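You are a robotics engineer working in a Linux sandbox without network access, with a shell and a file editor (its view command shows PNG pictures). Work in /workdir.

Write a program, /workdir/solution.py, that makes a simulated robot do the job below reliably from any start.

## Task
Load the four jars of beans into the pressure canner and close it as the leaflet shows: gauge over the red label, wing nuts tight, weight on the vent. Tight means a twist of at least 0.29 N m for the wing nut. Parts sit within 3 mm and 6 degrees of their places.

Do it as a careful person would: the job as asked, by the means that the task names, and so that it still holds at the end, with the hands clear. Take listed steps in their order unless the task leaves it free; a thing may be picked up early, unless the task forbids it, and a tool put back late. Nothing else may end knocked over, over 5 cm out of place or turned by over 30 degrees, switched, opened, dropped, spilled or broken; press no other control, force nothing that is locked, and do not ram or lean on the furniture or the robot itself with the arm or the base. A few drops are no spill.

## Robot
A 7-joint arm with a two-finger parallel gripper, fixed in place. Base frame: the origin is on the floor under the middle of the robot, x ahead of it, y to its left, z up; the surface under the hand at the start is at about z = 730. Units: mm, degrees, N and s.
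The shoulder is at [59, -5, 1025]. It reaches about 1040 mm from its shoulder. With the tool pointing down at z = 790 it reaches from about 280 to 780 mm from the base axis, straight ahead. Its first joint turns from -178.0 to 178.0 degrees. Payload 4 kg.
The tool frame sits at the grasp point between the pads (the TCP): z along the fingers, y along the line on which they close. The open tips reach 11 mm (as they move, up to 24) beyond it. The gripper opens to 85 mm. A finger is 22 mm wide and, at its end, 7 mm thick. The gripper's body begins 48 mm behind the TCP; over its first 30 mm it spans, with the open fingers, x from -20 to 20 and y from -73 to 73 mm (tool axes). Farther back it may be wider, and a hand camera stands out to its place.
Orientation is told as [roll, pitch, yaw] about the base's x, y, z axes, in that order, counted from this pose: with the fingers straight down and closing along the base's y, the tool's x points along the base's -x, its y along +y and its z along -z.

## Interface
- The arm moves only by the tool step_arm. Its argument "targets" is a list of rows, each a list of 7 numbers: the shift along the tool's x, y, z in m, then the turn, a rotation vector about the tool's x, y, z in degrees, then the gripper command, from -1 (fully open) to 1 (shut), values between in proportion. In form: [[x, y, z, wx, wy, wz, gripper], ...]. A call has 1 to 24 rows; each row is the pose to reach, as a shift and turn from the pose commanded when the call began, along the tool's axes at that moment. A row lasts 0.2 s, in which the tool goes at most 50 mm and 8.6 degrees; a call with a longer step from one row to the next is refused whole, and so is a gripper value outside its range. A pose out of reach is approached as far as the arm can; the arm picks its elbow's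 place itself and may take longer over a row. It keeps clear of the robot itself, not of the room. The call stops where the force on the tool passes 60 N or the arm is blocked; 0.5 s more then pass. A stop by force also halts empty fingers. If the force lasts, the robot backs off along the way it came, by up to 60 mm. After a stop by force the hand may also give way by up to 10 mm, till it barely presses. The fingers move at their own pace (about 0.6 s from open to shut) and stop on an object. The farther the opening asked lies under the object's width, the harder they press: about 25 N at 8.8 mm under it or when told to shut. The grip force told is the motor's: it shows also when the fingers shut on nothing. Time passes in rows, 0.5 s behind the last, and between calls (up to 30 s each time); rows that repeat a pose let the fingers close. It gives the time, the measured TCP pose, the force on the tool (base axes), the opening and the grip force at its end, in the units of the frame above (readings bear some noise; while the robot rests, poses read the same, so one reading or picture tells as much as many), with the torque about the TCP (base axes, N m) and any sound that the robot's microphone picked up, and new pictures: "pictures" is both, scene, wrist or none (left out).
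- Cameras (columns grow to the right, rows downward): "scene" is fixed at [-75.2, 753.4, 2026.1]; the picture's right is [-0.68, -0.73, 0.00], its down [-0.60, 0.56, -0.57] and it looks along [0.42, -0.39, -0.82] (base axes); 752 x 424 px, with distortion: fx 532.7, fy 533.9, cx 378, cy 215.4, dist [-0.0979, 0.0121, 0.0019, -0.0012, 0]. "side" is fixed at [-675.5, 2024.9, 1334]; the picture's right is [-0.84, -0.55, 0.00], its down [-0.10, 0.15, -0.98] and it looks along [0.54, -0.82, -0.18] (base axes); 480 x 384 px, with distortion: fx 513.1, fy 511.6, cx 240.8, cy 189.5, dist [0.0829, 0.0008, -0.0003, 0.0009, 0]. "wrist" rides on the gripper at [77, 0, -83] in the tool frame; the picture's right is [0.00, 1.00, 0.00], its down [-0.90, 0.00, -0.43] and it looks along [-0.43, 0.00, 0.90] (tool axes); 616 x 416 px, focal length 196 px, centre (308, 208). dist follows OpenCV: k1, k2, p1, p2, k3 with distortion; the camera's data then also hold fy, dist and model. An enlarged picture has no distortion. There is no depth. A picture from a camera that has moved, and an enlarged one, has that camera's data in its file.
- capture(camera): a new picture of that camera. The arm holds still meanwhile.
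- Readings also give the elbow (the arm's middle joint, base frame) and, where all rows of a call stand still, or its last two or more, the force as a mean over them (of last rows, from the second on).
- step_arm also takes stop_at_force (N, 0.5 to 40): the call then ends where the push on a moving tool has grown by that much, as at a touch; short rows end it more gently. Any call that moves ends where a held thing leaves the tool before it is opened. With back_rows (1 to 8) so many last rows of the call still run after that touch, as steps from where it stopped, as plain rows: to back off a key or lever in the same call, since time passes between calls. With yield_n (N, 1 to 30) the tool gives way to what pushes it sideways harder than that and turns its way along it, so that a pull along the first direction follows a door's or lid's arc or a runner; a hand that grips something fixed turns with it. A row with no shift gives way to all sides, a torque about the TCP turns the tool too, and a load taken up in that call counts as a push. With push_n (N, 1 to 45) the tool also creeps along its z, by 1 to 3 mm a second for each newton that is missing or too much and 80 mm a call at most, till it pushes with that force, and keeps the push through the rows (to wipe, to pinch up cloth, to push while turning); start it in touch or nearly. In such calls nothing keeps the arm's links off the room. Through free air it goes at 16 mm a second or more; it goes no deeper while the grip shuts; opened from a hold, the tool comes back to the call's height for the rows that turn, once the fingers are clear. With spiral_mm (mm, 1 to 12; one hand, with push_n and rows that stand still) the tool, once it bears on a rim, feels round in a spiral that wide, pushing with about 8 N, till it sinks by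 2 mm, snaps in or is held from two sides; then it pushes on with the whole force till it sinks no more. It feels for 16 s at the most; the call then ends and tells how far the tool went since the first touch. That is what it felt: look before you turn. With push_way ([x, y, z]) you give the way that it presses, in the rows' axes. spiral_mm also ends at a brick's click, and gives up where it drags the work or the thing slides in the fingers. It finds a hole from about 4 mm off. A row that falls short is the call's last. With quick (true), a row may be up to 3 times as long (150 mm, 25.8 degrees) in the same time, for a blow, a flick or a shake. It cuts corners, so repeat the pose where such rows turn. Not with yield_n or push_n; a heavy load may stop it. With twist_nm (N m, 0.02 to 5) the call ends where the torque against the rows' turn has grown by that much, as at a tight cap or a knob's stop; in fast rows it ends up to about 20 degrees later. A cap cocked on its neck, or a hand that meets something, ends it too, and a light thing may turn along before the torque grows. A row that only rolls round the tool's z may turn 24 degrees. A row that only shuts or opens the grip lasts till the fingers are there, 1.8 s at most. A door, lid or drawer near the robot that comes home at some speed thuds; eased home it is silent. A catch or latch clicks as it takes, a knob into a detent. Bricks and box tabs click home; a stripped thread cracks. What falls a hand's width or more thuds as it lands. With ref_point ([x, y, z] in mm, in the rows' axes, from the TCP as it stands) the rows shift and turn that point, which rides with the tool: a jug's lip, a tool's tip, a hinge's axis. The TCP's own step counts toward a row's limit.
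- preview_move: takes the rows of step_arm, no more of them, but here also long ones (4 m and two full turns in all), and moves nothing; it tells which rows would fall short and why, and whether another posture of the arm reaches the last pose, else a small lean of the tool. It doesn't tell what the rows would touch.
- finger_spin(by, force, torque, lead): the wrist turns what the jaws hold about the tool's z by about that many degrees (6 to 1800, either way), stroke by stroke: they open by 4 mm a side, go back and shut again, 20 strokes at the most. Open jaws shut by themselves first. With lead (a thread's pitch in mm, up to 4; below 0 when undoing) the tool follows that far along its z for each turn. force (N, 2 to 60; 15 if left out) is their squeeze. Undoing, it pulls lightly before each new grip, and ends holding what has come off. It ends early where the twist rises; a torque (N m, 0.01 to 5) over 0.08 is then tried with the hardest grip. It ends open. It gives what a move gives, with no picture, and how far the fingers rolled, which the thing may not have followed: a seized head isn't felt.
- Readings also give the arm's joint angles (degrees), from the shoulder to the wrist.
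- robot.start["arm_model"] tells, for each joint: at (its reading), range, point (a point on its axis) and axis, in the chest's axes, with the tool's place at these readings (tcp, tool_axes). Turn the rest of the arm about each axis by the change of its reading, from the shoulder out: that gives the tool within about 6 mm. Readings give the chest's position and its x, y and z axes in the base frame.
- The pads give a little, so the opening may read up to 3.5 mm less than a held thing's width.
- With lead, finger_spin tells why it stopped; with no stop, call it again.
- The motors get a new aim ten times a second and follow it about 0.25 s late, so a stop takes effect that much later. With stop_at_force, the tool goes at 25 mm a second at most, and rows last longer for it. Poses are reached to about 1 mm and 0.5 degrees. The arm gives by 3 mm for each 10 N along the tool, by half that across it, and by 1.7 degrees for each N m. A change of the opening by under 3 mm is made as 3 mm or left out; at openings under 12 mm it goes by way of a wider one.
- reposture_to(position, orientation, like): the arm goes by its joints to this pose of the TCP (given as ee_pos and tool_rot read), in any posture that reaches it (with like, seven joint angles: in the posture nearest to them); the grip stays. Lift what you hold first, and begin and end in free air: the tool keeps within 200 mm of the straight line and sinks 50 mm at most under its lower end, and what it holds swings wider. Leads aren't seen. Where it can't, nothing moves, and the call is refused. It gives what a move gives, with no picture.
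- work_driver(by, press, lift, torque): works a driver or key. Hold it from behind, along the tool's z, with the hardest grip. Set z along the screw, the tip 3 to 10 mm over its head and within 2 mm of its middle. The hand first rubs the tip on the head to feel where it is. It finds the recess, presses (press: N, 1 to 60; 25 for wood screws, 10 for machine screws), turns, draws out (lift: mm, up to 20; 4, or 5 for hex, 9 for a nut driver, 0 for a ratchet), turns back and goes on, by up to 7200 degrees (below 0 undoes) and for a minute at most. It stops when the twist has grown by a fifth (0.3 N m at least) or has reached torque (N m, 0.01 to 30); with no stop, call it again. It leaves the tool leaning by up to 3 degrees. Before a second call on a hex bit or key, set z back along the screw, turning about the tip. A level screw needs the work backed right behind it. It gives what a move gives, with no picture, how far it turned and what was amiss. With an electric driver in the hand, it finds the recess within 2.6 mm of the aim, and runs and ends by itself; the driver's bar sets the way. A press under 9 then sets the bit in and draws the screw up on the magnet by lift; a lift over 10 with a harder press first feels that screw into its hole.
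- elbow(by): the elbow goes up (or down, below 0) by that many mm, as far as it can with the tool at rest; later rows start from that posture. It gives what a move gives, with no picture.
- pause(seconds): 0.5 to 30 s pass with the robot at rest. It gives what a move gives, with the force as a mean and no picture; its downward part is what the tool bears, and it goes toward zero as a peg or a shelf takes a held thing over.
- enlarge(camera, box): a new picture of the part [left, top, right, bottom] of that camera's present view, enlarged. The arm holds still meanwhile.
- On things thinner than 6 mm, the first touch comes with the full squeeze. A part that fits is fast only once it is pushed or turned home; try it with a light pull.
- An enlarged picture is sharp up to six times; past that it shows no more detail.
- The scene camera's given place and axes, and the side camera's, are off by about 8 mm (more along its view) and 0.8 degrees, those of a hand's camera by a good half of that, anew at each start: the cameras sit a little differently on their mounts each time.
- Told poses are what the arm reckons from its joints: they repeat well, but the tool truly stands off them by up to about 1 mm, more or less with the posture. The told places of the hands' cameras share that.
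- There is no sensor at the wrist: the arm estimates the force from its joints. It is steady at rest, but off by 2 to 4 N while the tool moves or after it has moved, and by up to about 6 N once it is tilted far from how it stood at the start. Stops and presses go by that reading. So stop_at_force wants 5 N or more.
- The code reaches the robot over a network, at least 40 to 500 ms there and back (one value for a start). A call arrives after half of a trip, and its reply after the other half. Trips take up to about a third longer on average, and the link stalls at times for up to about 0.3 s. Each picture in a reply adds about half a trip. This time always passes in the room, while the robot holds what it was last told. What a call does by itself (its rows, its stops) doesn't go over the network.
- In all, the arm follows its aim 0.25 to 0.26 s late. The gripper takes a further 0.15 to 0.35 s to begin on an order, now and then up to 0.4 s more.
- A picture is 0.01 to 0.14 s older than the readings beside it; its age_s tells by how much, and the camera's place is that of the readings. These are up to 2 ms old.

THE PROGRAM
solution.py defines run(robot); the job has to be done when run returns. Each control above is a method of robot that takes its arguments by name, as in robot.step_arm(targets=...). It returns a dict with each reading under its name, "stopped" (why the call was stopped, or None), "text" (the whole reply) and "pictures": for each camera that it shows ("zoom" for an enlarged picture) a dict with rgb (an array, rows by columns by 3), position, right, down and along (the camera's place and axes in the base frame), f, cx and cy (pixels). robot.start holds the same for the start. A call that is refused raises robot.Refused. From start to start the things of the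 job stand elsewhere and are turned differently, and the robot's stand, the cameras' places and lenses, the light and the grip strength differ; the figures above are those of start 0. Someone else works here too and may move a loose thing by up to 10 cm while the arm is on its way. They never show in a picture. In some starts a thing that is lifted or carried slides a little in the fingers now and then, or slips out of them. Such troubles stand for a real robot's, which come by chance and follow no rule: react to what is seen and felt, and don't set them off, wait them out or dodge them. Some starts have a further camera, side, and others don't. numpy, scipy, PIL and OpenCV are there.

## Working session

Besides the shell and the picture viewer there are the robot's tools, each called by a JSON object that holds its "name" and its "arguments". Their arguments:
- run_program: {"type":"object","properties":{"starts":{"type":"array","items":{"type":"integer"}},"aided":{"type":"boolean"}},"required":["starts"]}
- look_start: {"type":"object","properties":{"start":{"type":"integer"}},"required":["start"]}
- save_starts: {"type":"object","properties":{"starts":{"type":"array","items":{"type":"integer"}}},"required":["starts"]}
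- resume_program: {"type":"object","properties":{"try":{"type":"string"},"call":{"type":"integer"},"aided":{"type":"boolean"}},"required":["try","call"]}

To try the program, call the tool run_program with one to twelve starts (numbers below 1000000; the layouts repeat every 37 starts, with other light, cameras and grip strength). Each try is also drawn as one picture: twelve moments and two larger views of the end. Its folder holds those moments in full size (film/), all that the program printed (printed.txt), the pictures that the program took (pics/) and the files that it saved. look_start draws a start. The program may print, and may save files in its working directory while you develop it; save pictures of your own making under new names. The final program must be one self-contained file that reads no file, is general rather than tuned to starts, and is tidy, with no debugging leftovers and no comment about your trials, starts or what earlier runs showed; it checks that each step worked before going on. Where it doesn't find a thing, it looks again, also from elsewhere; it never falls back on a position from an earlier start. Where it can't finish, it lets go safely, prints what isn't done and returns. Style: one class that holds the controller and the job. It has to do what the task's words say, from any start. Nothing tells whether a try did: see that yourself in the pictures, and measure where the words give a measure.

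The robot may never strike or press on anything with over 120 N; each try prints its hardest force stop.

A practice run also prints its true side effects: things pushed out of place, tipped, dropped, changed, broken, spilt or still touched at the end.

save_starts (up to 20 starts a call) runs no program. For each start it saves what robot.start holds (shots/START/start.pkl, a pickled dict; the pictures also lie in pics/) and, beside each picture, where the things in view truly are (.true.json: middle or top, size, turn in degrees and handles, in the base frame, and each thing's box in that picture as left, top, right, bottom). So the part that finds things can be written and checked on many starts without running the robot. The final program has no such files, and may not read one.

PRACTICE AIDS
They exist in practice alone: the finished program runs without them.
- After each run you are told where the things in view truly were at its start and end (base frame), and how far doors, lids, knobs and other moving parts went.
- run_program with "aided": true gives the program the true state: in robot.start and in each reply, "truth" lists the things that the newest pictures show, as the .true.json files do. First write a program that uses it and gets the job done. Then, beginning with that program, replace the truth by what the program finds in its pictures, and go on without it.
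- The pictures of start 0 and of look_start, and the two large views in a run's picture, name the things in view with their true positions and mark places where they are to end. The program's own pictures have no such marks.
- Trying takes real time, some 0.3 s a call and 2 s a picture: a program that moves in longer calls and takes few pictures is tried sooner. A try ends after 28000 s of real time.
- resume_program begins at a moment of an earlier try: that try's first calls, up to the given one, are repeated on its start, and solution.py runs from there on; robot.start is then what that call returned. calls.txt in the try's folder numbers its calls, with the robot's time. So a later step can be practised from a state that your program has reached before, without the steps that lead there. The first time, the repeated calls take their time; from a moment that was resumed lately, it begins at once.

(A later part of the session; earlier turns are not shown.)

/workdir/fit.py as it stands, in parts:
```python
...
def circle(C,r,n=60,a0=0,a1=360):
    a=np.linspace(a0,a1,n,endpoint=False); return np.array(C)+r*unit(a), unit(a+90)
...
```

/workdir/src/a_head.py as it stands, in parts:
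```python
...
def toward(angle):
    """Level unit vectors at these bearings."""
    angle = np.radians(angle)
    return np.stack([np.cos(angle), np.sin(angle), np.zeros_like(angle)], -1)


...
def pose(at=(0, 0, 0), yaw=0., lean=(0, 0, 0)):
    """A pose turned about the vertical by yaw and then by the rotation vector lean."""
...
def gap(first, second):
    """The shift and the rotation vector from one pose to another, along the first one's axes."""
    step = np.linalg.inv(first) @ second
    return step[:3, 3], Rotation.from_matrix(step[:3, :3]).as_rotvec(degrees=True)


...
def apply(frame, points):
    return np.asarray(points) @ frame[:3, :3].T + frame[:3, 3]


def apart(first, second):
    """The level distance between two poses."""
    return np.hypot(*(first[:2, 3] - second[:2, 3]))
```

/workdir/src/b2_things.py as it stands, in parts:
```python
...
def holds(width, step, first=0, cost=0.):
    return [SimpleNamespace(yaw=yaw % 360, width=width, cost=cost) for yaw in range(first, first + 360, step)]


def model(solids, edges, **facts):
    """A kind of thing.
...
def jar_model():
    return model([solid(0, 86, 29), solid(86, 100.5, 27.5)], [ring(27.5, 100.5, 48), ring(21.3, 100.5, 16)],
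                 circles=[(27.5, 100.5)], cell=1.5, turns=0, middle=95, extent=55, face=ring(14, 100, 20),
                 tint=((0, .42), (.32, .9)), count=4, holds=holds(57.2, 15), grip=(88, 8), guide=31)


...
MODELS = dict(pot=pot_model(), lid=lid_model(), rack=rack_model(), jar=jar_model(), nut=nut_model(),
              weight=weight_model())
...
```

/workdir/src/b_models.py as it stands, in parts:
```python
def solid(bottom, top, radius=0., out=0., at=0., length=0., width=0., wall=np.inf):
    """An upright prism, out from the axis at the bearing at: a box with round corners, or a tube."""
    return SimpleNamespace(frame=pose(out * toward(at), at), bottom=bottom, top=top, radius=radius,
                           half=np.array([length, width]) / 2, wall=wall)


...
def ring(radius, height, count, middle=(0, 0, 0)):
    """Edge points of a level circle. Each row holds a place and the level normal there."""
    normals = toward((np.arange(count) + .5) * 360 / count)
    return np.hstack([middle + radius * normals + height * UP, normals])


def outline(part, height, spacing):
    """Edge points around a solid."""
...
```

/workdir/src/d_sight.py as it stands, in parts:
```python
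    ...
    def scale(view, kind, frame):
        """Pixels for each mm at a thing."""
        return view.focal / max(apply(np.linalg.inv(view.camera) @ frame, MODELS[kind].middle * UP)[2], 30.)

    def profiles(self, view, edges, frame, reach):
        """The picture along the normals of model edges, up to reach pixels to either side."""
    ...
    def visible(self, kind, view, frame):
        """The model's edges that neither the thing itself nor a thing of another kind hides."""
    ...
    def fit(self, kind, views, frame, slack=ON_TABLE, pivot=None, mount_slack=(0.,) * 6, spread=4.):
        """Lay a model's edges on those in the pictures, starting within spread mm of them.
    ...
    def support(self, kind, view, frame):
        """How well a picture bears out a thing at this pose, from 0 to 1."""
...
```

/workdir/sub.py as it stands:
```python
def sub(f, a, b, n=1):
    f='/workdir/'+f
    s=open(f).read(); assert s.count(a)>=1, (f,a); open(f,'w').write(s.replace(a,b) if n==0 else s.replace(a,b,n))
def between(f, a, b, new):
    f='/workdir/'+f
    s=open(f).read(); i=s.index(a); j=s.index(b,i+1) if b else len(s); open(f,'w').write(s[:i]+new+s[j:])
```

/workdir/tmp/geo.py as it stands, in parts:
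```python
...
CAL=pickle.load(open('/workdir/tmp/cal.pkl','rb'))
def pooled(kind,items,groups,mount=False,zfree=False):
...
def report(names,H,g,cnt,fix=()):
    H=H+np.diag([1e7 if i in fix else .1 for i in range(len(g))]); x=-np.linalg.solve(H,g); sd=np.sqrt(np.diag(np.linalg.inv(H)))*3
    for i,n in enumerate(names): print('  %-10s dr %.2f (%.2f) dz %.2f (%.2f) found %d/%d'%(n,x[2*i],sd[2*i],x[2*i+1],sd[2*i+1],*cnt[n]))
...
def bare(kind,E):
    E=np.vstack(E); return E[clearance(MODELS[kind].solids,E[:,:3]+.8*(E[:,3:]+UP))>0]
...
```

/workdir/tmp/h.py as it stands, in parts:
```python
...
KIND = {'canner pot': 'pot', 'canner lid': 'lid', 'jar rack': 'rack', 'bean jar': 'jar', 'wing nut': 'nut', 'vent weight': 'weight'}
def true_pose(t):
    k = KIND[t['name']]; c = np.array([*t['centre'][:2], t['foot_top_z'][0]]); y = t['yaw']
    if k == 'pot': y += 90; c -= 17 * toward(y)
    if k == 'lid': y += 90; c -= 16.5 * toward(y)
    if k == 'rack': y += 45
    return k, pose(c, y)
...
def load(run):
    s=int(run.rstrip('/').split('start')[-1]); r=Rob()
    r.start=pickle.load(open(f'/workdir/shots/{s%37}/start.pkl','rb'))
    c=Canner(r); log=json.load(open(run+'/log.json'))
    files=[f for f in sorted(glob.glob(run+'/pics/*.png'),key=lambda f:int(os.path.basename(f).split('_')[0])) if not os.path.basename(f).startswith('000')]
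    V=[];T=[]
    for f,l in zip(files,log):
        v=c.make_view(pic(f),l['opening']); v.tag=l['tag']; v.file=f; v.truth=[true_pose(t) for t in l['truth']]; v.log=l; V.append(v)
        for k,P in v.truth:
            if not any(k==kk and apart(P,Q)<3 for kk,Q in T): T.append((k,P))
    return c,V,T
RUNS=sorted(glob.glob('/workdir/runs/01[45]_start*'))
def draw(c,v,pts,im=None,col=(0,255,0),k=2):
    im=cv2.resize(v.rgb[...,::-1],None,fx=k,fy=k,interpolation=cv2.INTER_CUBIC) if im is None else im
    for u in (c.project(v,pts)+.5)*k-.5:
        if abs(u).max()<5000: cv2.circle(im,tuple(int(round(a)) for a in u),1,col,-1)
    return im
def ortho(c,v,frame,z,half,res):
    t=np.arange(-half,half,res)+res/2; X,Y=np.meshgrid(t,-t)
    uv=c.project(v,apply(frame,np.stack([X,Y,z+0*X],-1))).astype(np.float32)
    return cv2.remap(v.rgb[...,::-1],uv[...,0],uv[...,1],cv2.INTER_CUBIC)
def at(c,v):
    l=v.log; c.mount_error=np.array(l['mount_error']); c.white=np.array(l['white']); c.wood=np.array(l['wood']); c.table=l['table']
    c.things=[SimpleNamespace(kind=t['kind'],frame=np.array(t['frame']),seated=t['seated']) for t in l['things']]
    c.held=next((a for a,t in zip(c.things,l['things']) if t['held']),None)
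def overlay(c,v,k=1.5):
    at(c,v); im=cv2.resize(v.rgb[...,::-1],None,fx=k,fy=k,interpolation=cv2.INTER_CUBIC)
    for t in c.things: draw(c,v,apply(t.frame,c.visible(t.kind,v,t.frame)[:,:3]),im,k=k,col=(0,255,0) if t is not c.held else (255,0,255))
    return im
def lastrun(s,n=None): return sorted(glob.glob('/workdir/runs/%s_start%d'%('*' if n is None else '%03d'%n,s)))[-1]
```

{"name": "run_program", "arguments": {"starts": [0], "aided": true}}

```text
start 0: the program ran to its end; ended at 470 s after 274 calls; force stops 0; side effects: cn lid is still touched; picture: runs/019_start0/film.png
truly, at the start (base frame, mm): canner pot middle [577.0, 65.0, 813.0], turned -90.0 degrees; jar rack middle [585.0, 339.0, 792.0], turned -86.0 degrees; bean jar middle [437.0, 503.0, 782.0], turned 96.0 degrees; bean jar middle [399.0, 99.0, 782.0], turned -88.0 degrees; bean jar middle [388.0, 329.0, 782.0], turned 128.0 degrees; bean jar middle [388.0, 215.0, 782.0], turned 66.0 degrees; canner lid middle [616.0, -240.0, 768.0], turned -101.0 degrees; vent weight middle [375.0, -274.0, 750.0], turned -52.0 degrees; wing nut middle [414.0, -49.0, 742.0], turned 86.0 degrees; wing nut middle [353.0, -100.0, 742.0], turned -166.0 degrees; wing nut middle [421.0, -160.0, 742.0], turned 42.0 degrees
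truly, at the end (base frame, mm): canner pot middle [577.0, 65.0, 813.0], turned -90.0 degrees; jar rack middle [562.0, 67.0, 798.0], turned -91.0 degrees; bean jar middle [606.0, 110.0, 796.0], turned 81.0 degrees; bean jar middle [605.0, 22.0, 796.0], turned -103.0 degrees; bean jar middle [521.0, 110.0, 796.0], turned 39.0 degrees; bean jar middle [519.0, 26.0, 796.0], turned 83.0 degrees; canner lid middle [457.0, -29.0, 1070.0], turned -83.0 degrees; vent weight middle [375.0, -274.0, 750.0], turned -52.0 degrees; wing nut middle [414.0, -49.0, 742.0], turned 86.0 degrees; wing nut middle [353.0, -100.0, 742.0], turned -166.0 degrees; wing nut middle [421.0, -160.0, 742.0], turned 42.0 degrees
FAILED the canner is no longer to be seen 470.1
```

```bash
cd /workdir && cat $(ls -d runs/*_start0 | tail -1)/dev.txt | cut -c1-200
```

```text
  54 plan rack 0.4 (np.float64(59.99999999999999), array([0., 0., 0.])) [584.9 339.2 730. ]
  64 grip rack [-0.4 -0.8 -2.5] [-0.1 -0.   0. ]
  67 held rack 0.75 [ 0.1 -0.3 -0.4] [-0.1 -0.   0. ] true[ 0.4 -0.6  0.2] tilt 0/0
  71 canner not seen
  86 held rack 0.75 [ 0.1 -0.   0. ] [ 0.  0. -0.] true[ 0.3 -1.7 -0. ] tilt 0/0
  89 held rack 0.71 [ 0.  0. -0.] [ 0.1 -0.1 -0. ] true[ 0.1 -1.4 -0.3] tilt 0/0
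  92 seat rack 0 [ 0.2  0.2 -0.2] [ 0.  -0.2  0. ] [0.1, -2.2, 4.8]
  95 placed rack (array([0.3, 2.5, 0. ]), array([0., 0., 0.]), 'true[ 0.4 -0.9 -0. ] tilt 0/0')
  95 plan jar 3.4 (np.float64(45.0), array([ 8.5, -8.5,  0. ])) [387.1 329.7 730. ]
 103 plan jar 3.5 (np.float64(59.99999999999999), array([10.4, -6. ,  0. ])) [437.6 505.1 730. ]
 112 grip jar [1.9 0.4 2.3] [-0.  -0.5  0.6]
 115 held jar 0.87 [-1.4 -0.8 -0.6] [-0.6  0.2  0.1] true[1.3 1.3 0.6] tilt 0/1
 120 held jar 0.77 [-0.2 -0.2 -0.1] [-0.1  0.2 -0.1] true[2.  0.6 0.1] tilt 1/0
 124 held jar 0.81 [-0.2  1.6  0.5] [ 0.8  0.1 -0.5] true[ 1.6 -0.4 -0.3] tilt 1/1
 128 seat jar 0 [-0.4  1.  -0.3] [0.2 0.3 0.1] [-1.0, -0.7, -2.1]
 131 placed jar (array([1.4, 1.8, 0. ]), array([ 0. ,  0. , -0.2]), 'true[ 0.8 -0.4 -0. ] tilt 0/0')
 131 plan jar 4.4 (np.float64(-30.00000000000003), array([ -6. , -10.4,   0. ])) [397.5  98.6 730. ]
 143 grip jar [ 1.9 -2.2  2.5] [-0.5 -0.1  0.6]
 146 held jar 0.86 [ 0.   1.1 -0.3] [ 0.4  0.2 -0.3] true[ 1.8 -3.6  0.3] tilt 0/0
 151 held jar 0.81 [ 1.6  0.8 -0.7] [ 0.3 -1.4 -0.9] true[ 0.7 -4.3  0.4] tilt 0/1
 155 held jar 0.83 [-1.1 -0.3  0.8] [-0.   1.2  0.5] true[ 0.9 -3.7 -0.4] tilt 1/1
 159 seat jar 0 [ 0.3  0.3 -0.1] [ 0.1 -0.2  0.2] [-0.2, -1.7, -0.8]
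 162 placed jar (array([1.9, 0.1, 0. ]), array([ 0. ,  0. , -0.3]), 'true[ 0.2 -2.1 -0. ] tilt 0/0')
 162 plan jar 7.0 (np.float64(45.0), array([-8.5,  8.5,  0. ])) [386.7 328.4 730. ]
 174 grip jar [0.4 2.5 2.5] [-0.4  0.7 -0.3]
 177 held jar 0.75 [ 1.1 -1.  -0.4] [ 0.6 -0.6 -0.2] true[2.  3.3 0.4] tilt 0/1
 182 held jar 0.7 [-0.5 -0.3 -0.5] [-0.   0.2  0.2] true[ 3.7 -4.3  0.6] tilt 1/0
 186 held jar 0.72 [2.1 1.8 0.9] [ 0.4 -0.7 -0.2] true[ 3.2 -2.9 -0.6] tilt 1/1
 190 seat jar 0 [ 0.4 -0.5  1.4] [-0.2 -0.1  0. ] [-2.0, -0.7, -2.6]
 193 placed jar (array([-2.2,  1.3,  0. ]), array([ 0. ,  0. , -0.2]), 'true[ 0.5 -2.3 -0. ] tilt 0/0')
 193 plan jar 1.7 (np.float64(45.0), array([-5.7,  5.7,  0. ])) [386.4 328.6 730. ]
 206 plan jar 1.8 (np.float64(29.999999999999996), array([-4. ,  6.9,  0. ])) [387.2 214.9 730. ]
 214 grip jar [1.2 2.4 2.7] [-0.2  0.6 -0.9]
 217 held jar 0.89 [ 0.8 -1.1  0.6] [-0.2 -0.3  0. ] true[ 2.7  1.8 -0.7] tilt 0/0
 222 held jar 0.76 [ 0.  -0.5 -0.6] [ 0.1 -0.8 -0.2] true[2.5 3.4 0.8] tilt 0/1
 226 held jar 0.84 [-0.1  0.1  0.4] [-0.3  0.8  0.2] true[ 1.9  2.6 -0.3] tilt 1/1
 230 seat jar 0 [-0.4 -0.5  0.7] [ 0.1  0.1 -0.1] [-0.5, -2.9, -1.7]
 233 placed jar (array([0.5, 0.8, 0. ]), array([ 0. ,  0. , -0.1]), 'true[ 0.7  0.4 -0. ] tilt 0/0')
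 233 plan lid 2.9 (np.float64(-90.00000000000001), array([0., 0., 0.])) [ 598.3 -234.9  730. ]
 246 grip lid [0.  0.  0.3] [ 0.1 -0.1 -0. ]
 249 held lid 0.73 [-0.4  0.  -0.4] [ 0.1  0.1 -0.2] true[-0.1 -1.1  0. ] tilt 0/0
 253 canner not seen
FAILED the canner is no longer to be seen
```

```bash
cd /workdir/tmp; python3 - <<'EOF'
import re
s=open('h.py').read()
s=s.replace("v.truth=[true_pose(t) for t in l['truth']]","v.truth=[true_pose(t) for t in l['truth'] if t['name'] in KIND]")
open('h.py','w').write(s)
EOF
cat > q.py <<'EOF'
from h import *
c,V,T=load(lastrun(0))
A=[v for v in V if v.tag.startswith('close_up grip')][1:4]
ims=[]
for v in A:
    at(c,v); ims.append(cv2.resize(v.rgb[...,::-1],(616,416)))
B=[v for v in V if 'canner' in v.tag][-5:]
ims+=[overlay(c,v,1) for v in B[:3]]
cv2.imwrite('a.png',np.vstack([np.hstack([cv2.resize(i,(616,416)) for i in ims[k:k+3]]) for k in (0,3)]))
EOF
python3 q.py; cat geo2.py | head -60
```

```text
from geo import *
import geo
items={k:[] for k in MODELS}
for run in RUNS:
    c,V,T=load(run); c.mount_error,P=CAL[run]; out=[]
    for v in V:
        if not v.tag.startswith('near2'): continue
        kind=v.tag.split()[1]
        P0=min((P for k,P in T if k==kind),key=lambda P:np.linalg.norm(c.project(v,apply(P,MODELS[kind].middle*UP))-[308,208]))
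        s=c.sightings(kind,v,pose(P0[:3,3]),40)
        if not s: out.append(kind+' NONE'); continue
        sup,F=s[0]; d=F[:3,3]-P0[:3,3]; dy=wrap(split(F)[1]-split(P0)[1],MODELS[kind].turns or 1e-6)
        out.append('%s %.2f %.1f %.1f %.1f'%(kind[0],sup,d[0],d[1],dy))
        W=[w for w in V if w.tag in('survey2','calib') or w.tag.startswith('near2')]
        W=[w for w in W if c.support(kind,w,F)>.45 and c.scale(w,kind,F)>.6]
        if W: items[kind].append((c,W,c.fit(kind,W,F,spread=1.5)))
    print(run[-3:],'pot %.1f %.1f'%tuple((P-[Q for k,Q in T if k=='pot'][0])[:2,3]),' | '.join(out))
geo.RE=1.5
S=MODELS['lid'].solids; B=S[5:8]
G=dict(out=ring(111.3,14.4,90),inn=ring(100,14.4,60),bar=outline(S[3],64,4),boss=bare('lid',[outline(b,14.8,4) for b in B]),hole=np.vstack([ring(4.75,14.8,12,b.frame[:3,3]) for b in B]))
print('lid'); report(*pooled('lid',items['lid'],G))
E=MODELS['rack'].edges; print('rack'); report(*pooled('rack',items['rack'],dict(out=E[:120],dots=E[120:],knob=ring(11,122,24))))
print('jar'); report(*pooled('jar',items['jar'],dict(out=ring(27.5,100,48),inn=ring(20.5,100,24))))
print('nut'); report(*pooled('nut',items['nut'],dict(hub=bare('nut',[ring(11.75,18,32)]),hole=ring(4.3,18,20),foot=ring(11.75,0,24))))
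print('weight'); report(*pooled('weight',items['weight'],dict(body=ring(16,25,36),knob=ring(11,39,36),foot=ring(16,0,24))))
```

View /workdir/tmp/a.png

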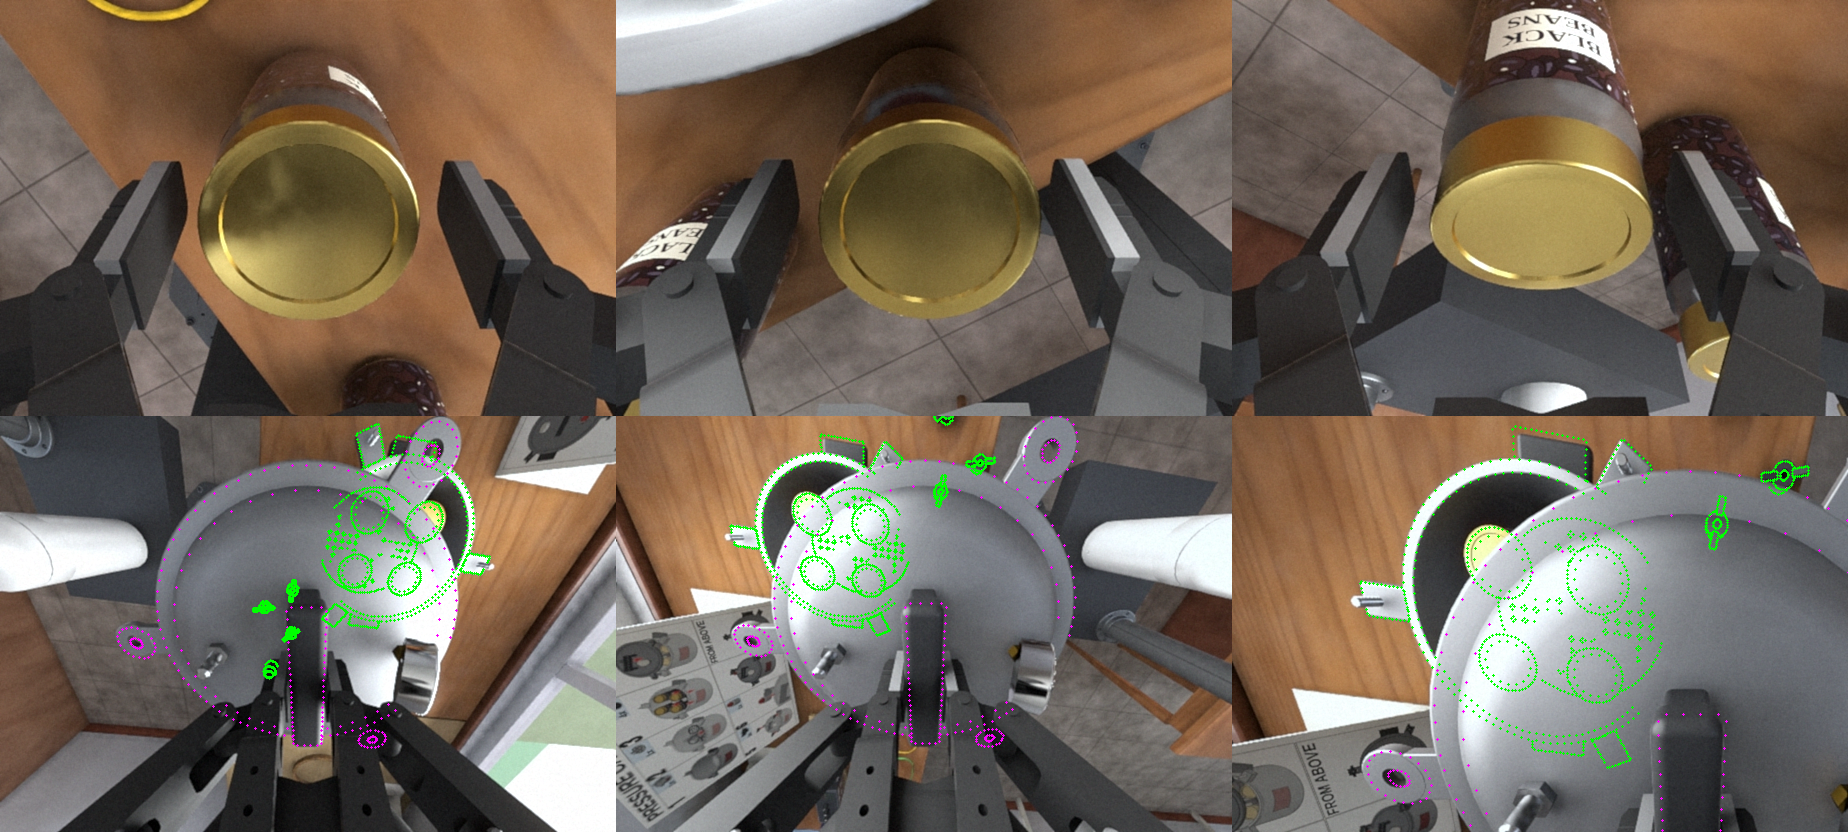

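```bash
cd /workdir/tmp; cat geo.py | head -50
```

```text
"pooled residual regression: per edge group radial and z offsets"
from h import *
CAL=pickle.load(open('/workdir/tmp/cal.pkl','rb'))
def pooled(kind,items,groups,mount=False,zfree=False):
    "items: (c, views, frame); groups: name->(edges). linear solve with per-item nuisance"
    names=list(groups); N=2*len(names); H=np.zeros((N,N)); g=np.zeros(N); cnt={n:[0,0] for n in names}
    for c,views,F in items:
        rows=[];res=[]
        for v in views:
            for gi,n in enumerate(names):
                old=MODELS[kind].edges; MODELS[kind].edges=groups[n]; E=c.visible(kind,v,F); MODELS[kind].edges=old
                if not len(E): continue
                sc=c.scale(v,kind,F); pts,pix,nor=c.match(v,E,F,max(2,RE*sc)); cnt[n][0]+=len(pts); cnt[n][1]+=len(E)
                if not len(pts): continue
                nn=np.array([E[np.argmin(np.linalg.norm(E[:,:3]-p,axis=1)),3:] for p in pts])
                f=lambda P,G=F,M=None:((c.project(v,apply(G,P),M)-pix)*nor).sum(1)
                r=f(pts); J=np.zeros((len(pts),N+10))
                J[:,2*gi]=(f(pts+.01*nn)-r)/.01; J[:,2*gi+1]=(f(pts+.01*UP)-r)/.01
                for k,d in enumerate([pose((.01,0,0)),pose((0,.01,0)),pose(yaw=.01),pose((0,0,.01))]): J[:,N+k]=(f(pts,F@d)-r)/.01
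                for k in range(6):
                    e=np.eye(6)[k]*.01; J[:,N+4+k]=(f(pts,F,c.mount_error@pose(e[:3],lean=e[3:]))-r)/.01*mount
                J[:,N+3]*=zfree
                w=1/np.sqrt(1+(r/max(.7,.4*sc))**2); rows.append(J*w[:,None]); res.append(r*w)
        J=np.vstack(rows); r=np.concatenate(res); A=J.T@J+1e-3*np.eye(N+10); b=J.T@r
        S=A[:N,N:]@np.linalg.inv(A[N:,N:]); H+=A[:N,:N]-S@A[N:,:N]; g+=b[:N]-S@b[N:]
    return names,H,g,cnt
def report(names,H,g,cnt,fix=()):
    H=H+np.diag([1e7 if i in fix else .1 for i in range(len(g))]); x=-np.linalg.solve(H,g); sd=np.sqrt(np.diag(np.linalg.inv(H)))*3
    for i,n in enumerate(names): print('  %-10s dr %.2f (%.2f) dz %.2f (%.2f) found %d/%d'%(n,x[2*i],sd[2*i],x[2*i+1],sd[2*i+1],*cnt[n]))
RE=1.5
def bare(kind,E):
    E=np.vstack(E); return E[clearance(MODELS[kind].solids,E[:,:3]+.8*(E[:,3:]+UP))>0]
if __name__=='__main__':
    items=[]
    for run in RUNS:
        c,V,T=load(run); c.mount_error,P=CAL[run]; P[2,3]=730; C=[v for v in V if v.tag=='calib']
        P=c.fit('pot',C,P,mount_slack=(5,5,5,.5,.5,.5),spread=2); items.append((c,C,P))
    S=MODELS['pot'].solids
    L=bare('pot',[outline(l,144,3) for l in S[1:4]]); end=np.abs((L[:,:2]*L[:,3:5]).sum(1))>100
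    G=dict(out=ring(112,144.5,100),inn=ring(104,144.5,100),lugside=L[~end],lugend=L[end],stud=np.vstack([ring(3.5,167,12,s.frame[:3,3]) for s in S[4:7]]))
    r=pooled('pot',items,G,mount=True); report(*r); print(); report(*r,fix=[0])
    ims=[]
    for c,C,P in items[1:4]:
        v=C[1]; ims.append(ortho(c,v,P,112,160,.7))
    for c,C,P in items[1:4]:
        v=C[2]; ims.append(ortho(c,v,P,112,160,.7))
    mont(ims,'m.png',3)
```

```bash
cd /workdir/tmp; cat > q.py <<'EOF'
from geo import *
import geo
c,V,T=load(lastrun(0))
G=[i for i,v in enumerate(V) if v.tag.startswith('close_up grip')]
items=[]; ims=[]
M=MODELS['jar']; M.solids=[solid(0,84,29),solid(84,103,27.3)]
for i in G[1:5]:
    v=V[i]; at(c,v); c.things=[]
    P=min((P for k,P in v.truth if k=='jar'),key=lambda P:apart(P,v.hand))
    W=[w for w in V[:i+1] if c.scale(w,'jar',P)>.8 and any(k=='jar' and apart(P,Q)<2 for k,Q in w.truth) and c.support('jar',w,P)>.3]
    print(len(W),[round(c.scale(w,'jar',P),1) for w in W])
    items.append((c,W,P))
    ims+=[ortho(c,V[i],P,103,40,.2),ortho(c,V[i-1],P,103,40,.2)]
for im in ims:
    for r in (27.3,21): 
        for a in range(0,360,15): cv2.circle(im,tuple((200+r/.2*toward(a*1.)[:2]).astype(int)),1,(0,0,255),-1)
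cv2.imwrite('a.png',np.vstack([np.hstack(ims[0::2]),np.hstack(ims[1::2])]))
geo.RE=2
report(*pooled('jar',items,dict(out=ring(27.3,103,48),inn=ring(21,103,24),low=ring(27.5,88,48))))
EOF
python3 q.py
```

```text
7 [np.float64(3.2), np.float64(3.1), np.float64(0.9), np.float64(1.5), np.float64(1.1), np.float64(3.4), np.float64(3.8)]
10 [np.float64(1.2), np.float64(0.9), np.float64(1.0), np.float64(1.3), np.float64(3.2), np.float64(3.1), np.float64(1.1), np.float64(1.2), np.float64(1.4), np.float64(3.4)]
15 [np.float64(0.9), np.float64(0.8), np.float64(3.2), np.float64(3.1), np.float64(3.1), np.float64(0.9), np.float64(0.9), np.float64(1.0), np.float64(1.2), np.float64(3.4), np.float64(3.4), np.float64(1.2), np.float64(3.3), np.float64(3.3), np.float64(3.4)]
24 [np.float64(1.0), np.float64(1.2), np.float64(3.2), np.float64(3.1), np.float64(3.1), np.float64(0.9), np.float64(1.3), np.float64(0.9), np.float64(1.0), np.float64(1.0), np.float64(1.0), np.float64(1.4), np.float64(1.1), np.float64(1.3), np.float64(0.9), np.float64(2.6), np.float64(1.7), np.float64(1.0), np.float64(2.7), np.float64(3.1), np.float64(3.2), np.float64(1.2), np.float64(3.4), np.float64(3.8)]
  out        dr -0.00 (0.04) dz 0.14 (0.11) found 2101/2688
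  inn        dr 0.32 (0.07) dz -0.04 (0.16) found 880/1344
  low        dr -0.16 (0.11) dz 1.00 (0.38) found 1026/1293
```

View /workdir/tmp/a.png

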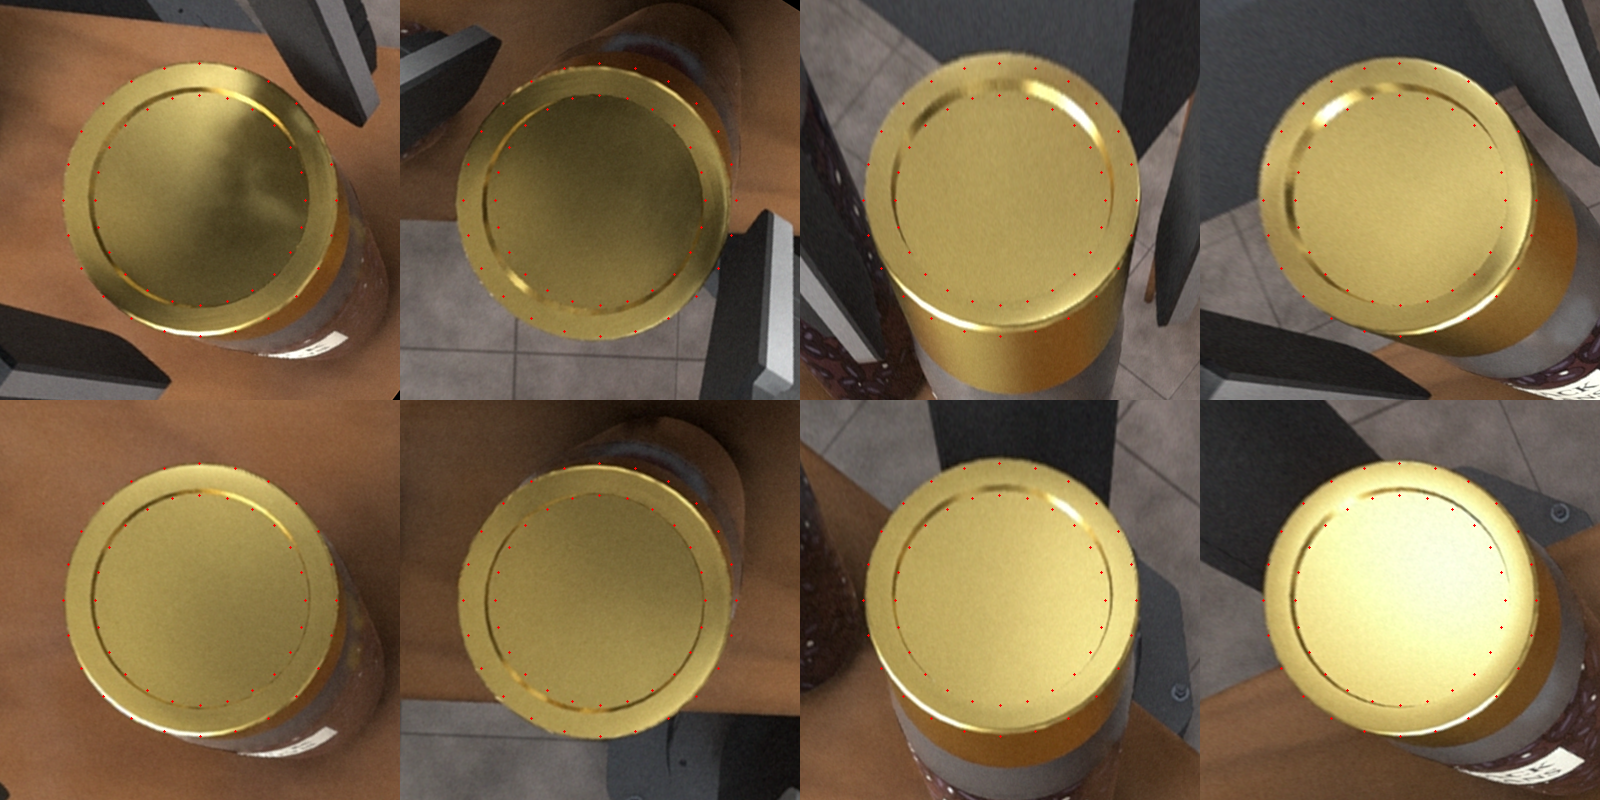

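```bash
cd /workdir; python3 - <<'EOF'
from sub import *
between('src/b2_things.py','def jar_model','def nut_model','''def jar_model():
    return model([solid(0, 84, 29), solid(84, 103.5, 27.2)],
                 [ring(27.3, 103.5, 48), ring(21.5, 103.5, 16), ring(27.4, 89.5, 32)],
                 circles=[(27.3, 103.5)], cell=1.5, turns=0, middle=95, extent=55, face=ring(14, 103, 20),
                 tint=((0, .42), (.32, .9)), count=4, holds=holds(57.2, 15), grip=(88, 8), guide=31)


''')
EOF
cd tmp; cat > q.py <<'EOF'
from geo import *
import geo
c,V,T=load(lastrun(0))
G=[i for i,v in enumerate(V) if v.tag.startswith('close_up grip')]
ims=[]
geo.RE=1.5
for kind,i in (('rack',G[0]),('lid',G[5])):
    v=V[i]; at(c,v); c.things=[]
    P=[np.array(t['frame']) for t in v.log['things'] if t['kind']==kind][0]
    W=[w for w in V[6:i+1] if c.scale(w,kind,P)>.6 and c.support(kind,w,P)>.3]
    print(len(W),[round(float(c.scale(w,kind,P)),1) for w in W])
    if kind=='rack':
        E=MODELS['rack'].edges; report(*pooled('rack',[(c,W,P)],dict(out=E[:120],dots=E[120:],knob=ring(11,122,24))))
        ims+=[ortho(c,v,P,7,110,.3),ortho(c,V[i-1],P,7,110,.3)]
        for im in ims:
            for e in E: cv2.circle(im,tuple(((110+e[:2]*[1,-1])/.3).astype(int)),1,(0,0,255),-1)
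    else:
        S=MODELS['lid'].solids; B=S[2:5]
        report(*pooled('lid',[(c,W,P)],dict(out=ring(111.5,14,90),inn=ring(100,14.4,60),bar=outline(S[1],64.3,4),boss=bare('lid',[outline(b,14.3,4) for b in B]),hole=np.vstack([ring(4.5,14.5,12,b.frame[:3,3]) for b in B]))))
cv2.imwrite('a.png',np.hstack(ims))
EOF
python3 q.py
```

```text
4 [1.5, 0.8, 1.5, 1.6]
  out        dr 0.15 (0.20) dz 0.44 (0.61) found 438/470
  dots       dr -0.04 (0.08) dz -0.51 (0.32) found 1590/1673
  knob       dr -0.07 (0.22) dz 0.21 (0.50) found 93/96
22 [1.2, 2.6, 2.6, 2.6, 2.6, 2.6, 2.6, 2.6, 2.6, 0.8, 0.6, 0.8, 0.9, 0.7, 1.0, 1.2, 1.1, 0.8, 4.2, 3.3, 1.2, 1.4]
  out        dr -0.03 (0.11) dz 0.15 (0.25) found 793/1923
  inn        dr -0.07 (0.12) dz 0.29 (0.35) found 478/1231
  bar        dr -0.10 (0.13) dz 0.34 (0.56) found 463/1232
  boss       dr -0.04 (0.09) dz 0.07 (0.21) found 524/1383
  hole       dr 0.14 (0.12) dz 0.10 (0.28) found 335/792
```

View /workdir/tmp/a.png

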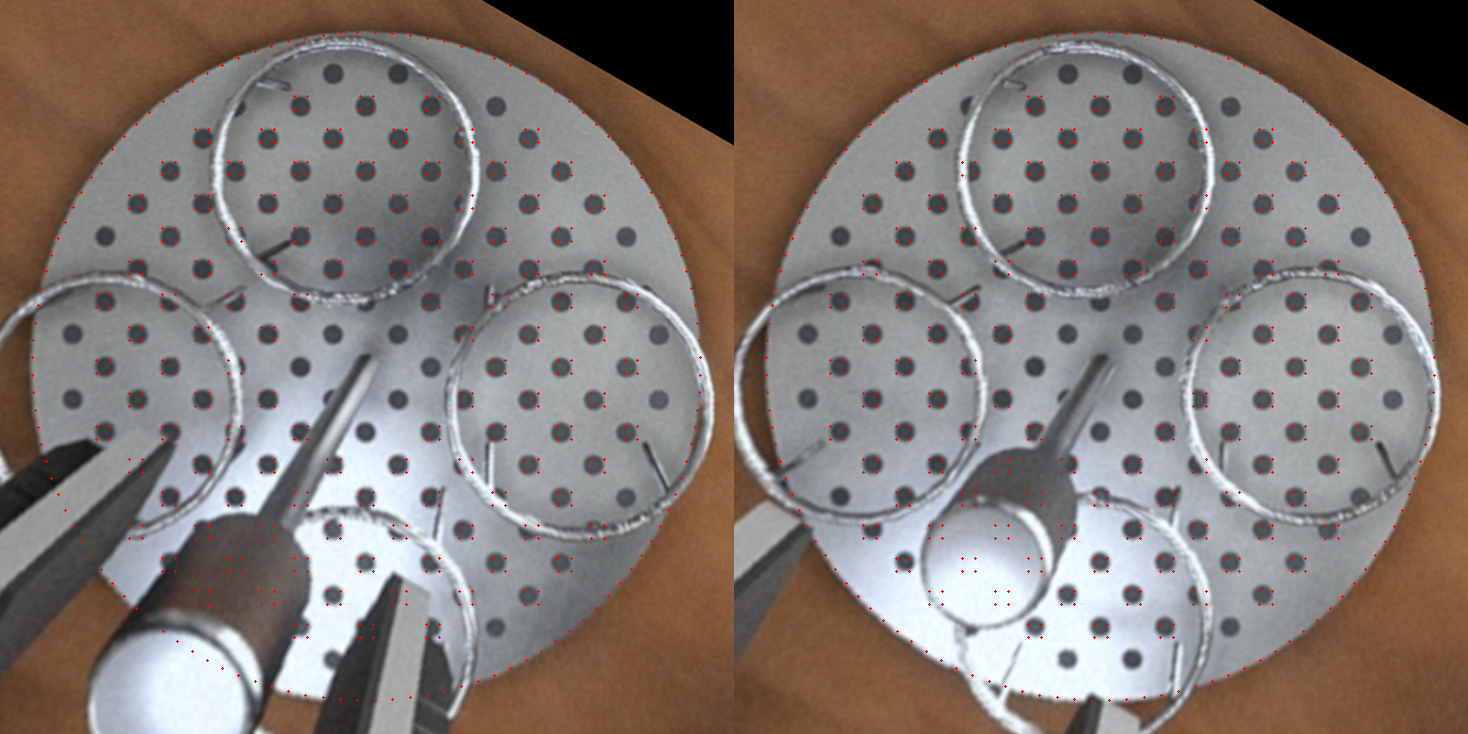

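```bash
cd /workdir/tmp; cat > q.py <<'EOF'
from geo import *
c,V,T=load(lastrun(0))
G=[i for i,v in enumerate(V) if v.tag.startswith('close_up grip')]
for p in (13.75,13.8,13.85):
    dots = [apply(pose(yaw=45.), [p * x, p * y, 0]) for x in range(-6, 7) for y in range(-6, 7)]
    MODELS['rack'].edges=np.vstack([ring(100.2, 7, 120)] + [ring(2.8, 7, 4, dot) for dot in dots if 20 < np.hypot(*dot[:2]) < 88])
    for v in V[G[0]-1:G[0]+1]:
        at(c,v); P=[t.frame for t in c.things if t.kind=='rack'][0]
        F=c.fit('rack',[v],P,(30,30,30,0,0,10),spread=2); print(p,gap(P,F),c.support('rack',v,F))
B=[v for v in V if 'watch_canner' in v.tag]
ims=[]
for v in (B[0],B[-1]):
    at(c,v); P=c.things[0].frame; E=c.visible('pot',v,P); s=c.profiles(v,E,P,1.5); print(len(E),s.clear.sum(),s.agreement.sum()/s.clear.sum())
    ims.append(draw(c,v,apply(P,E[s.clear,:3]),k=1.5))
cv2.imwrite('a.png',np.hstack(ims))
EOF
python3 q.py
```

```text
13.75 (array([-0.34,  0.05,  0.81]), array([ 0.,  0., -0.])) 0.8669717617684367
13.75 (array([-0.09,  0.19,  0.93]), array([ 0.  ,  0.  , -0.05])) 0.8206109688564212
13.8 (array([-0.41, -0.07,  0.39]), array([ 0.,  0., -0.])) 0.8645403715716166
13.8 (array([-0.17,  0.08,  0.63]), array([ 0.  ,  0.  , -0.05])) 0.8181370003711771
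13.85 (array([-0.55, -0.3 , -0.37]), array([ 0.,  0., -0.])) 0.8628227621551728
13.85 (array([-0.3 , -0.13,  0.13]), array([ 0.  ,  0.  , -0.05])) 0.8169078958667044
136 127 0.48345653100742897
26 26 0.11870619447126668
```

View /workdir/tmp/a.png

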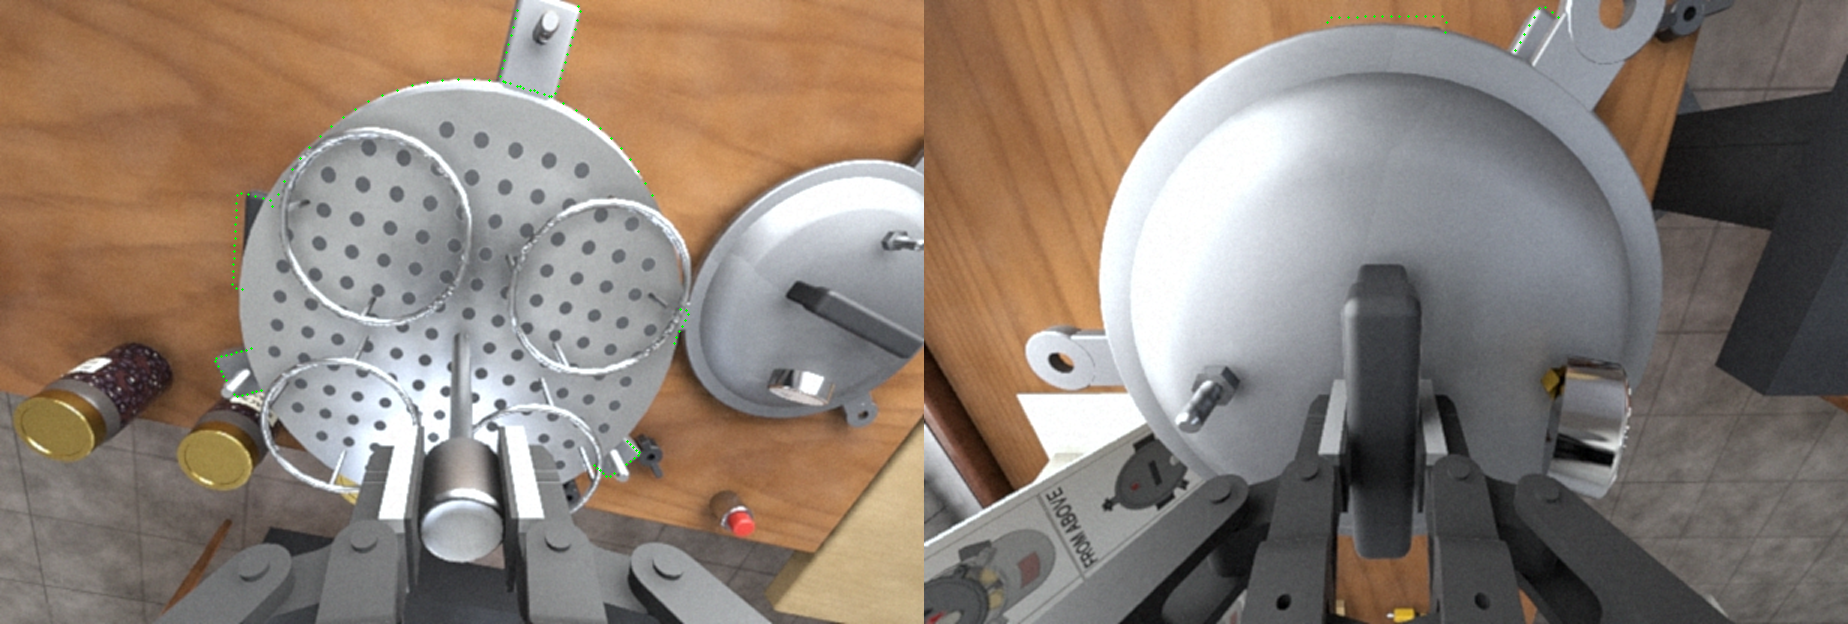

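```bash
cd /workdir/tmp; cat > q.py <<'EOF'
from geo import *
import geo
items=[]
for run in RUNS:
    c,V,T=load(run); c.mount_error,P=CAL[run]; P[2,3]=730; C=[v for v in V if v.tag=='calib']
    P=c.fit('pot',C,P,mount_slack=(5,5,5,.5,.5,.5),spread=2); items.append((c,C,P))
ims=[]
for c,C,P in items[1:3]:
    for v in C[:5]:
        s=1 if (v.camera[:3,3]-P[:3,3])@P[:3,1]>0 else -1
        ims.append(ortho(c,v,P@pose((0,s*120,0),0 if s>0 else 180),113,45,.3))
        for x,y in ((-28,18),(28,18),(-28,-10),(28,-10)): cv2.circle(ims[-1],(int((45+x)/.3),int((45-y)/.3)),2,(0,0,255),-1)
cv2.imwrite('a.png',np.vstack([np.hstack(ims[:5]),np.hstack(ims[5:10])]))
EOF
python3 q.py
```

```text
Traceback (most recent call last):
  File "/workdir/tmp/q.py", line 13, in <module>
    cv2.imwrite('a.png',np.vstack([np.hstack(ims[:5]),np.hstack(ims[5:10])]))
                        ~~~~~~~~~^^^^^^^^^^^^^^^^^^^^^^^^^^^^^^^^^^^^^^^^^^^
ValueError: all the input array dimensions except for the concatenation axis must match exactly, but along dimension 1, the array at index 0 has size 1500 and the array at index 1 has size 900
```

View /workdir/tmp/a.png

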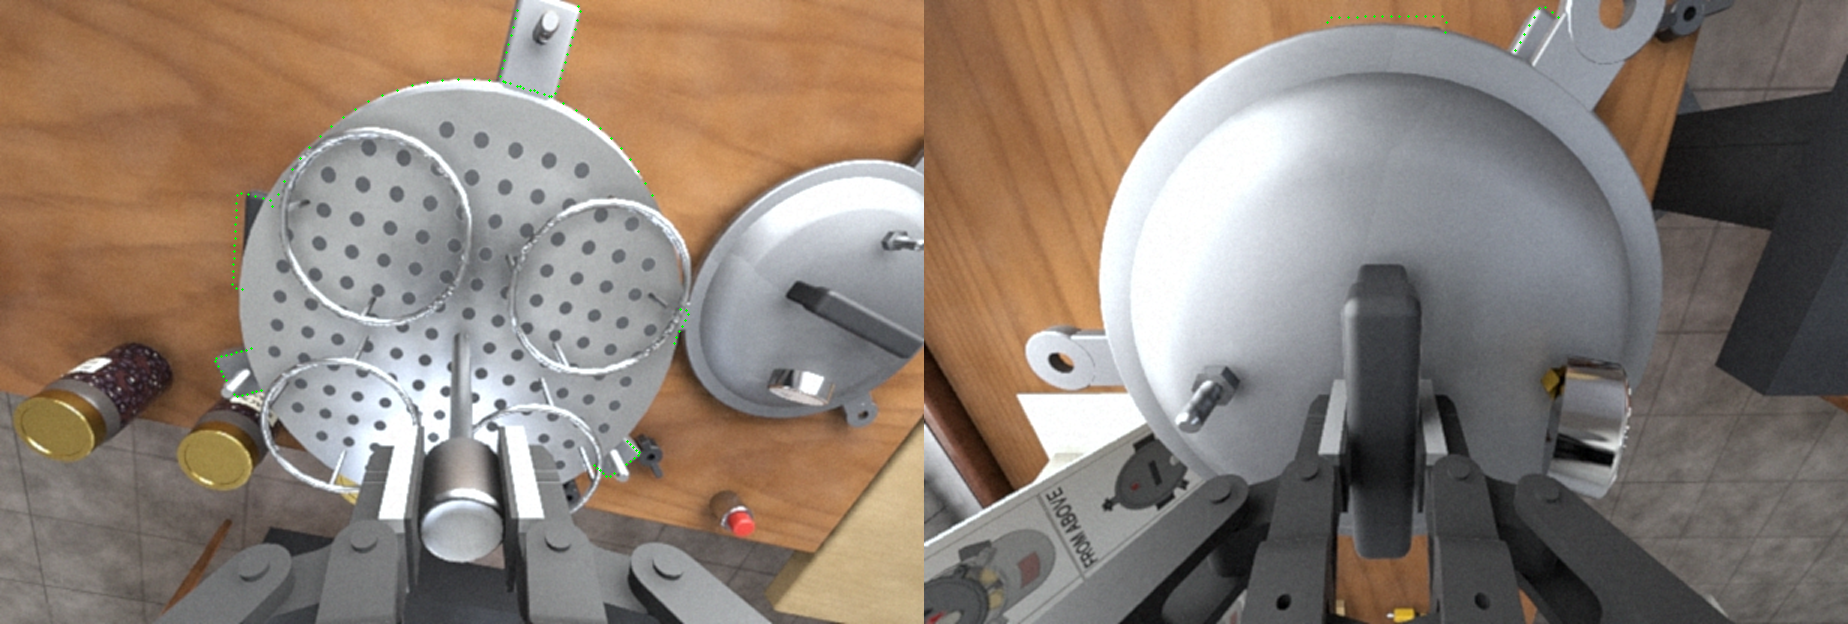

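```bash
cd /workdir/tmp; sed -i 's/np.hstack(ims\[:5\]),np.hstack(ims\[5:10\])/np.hstack(ims[:4]),np.hstack(ims[4:8])/' q.py && python3 q.py
```

```text
(no output)
```

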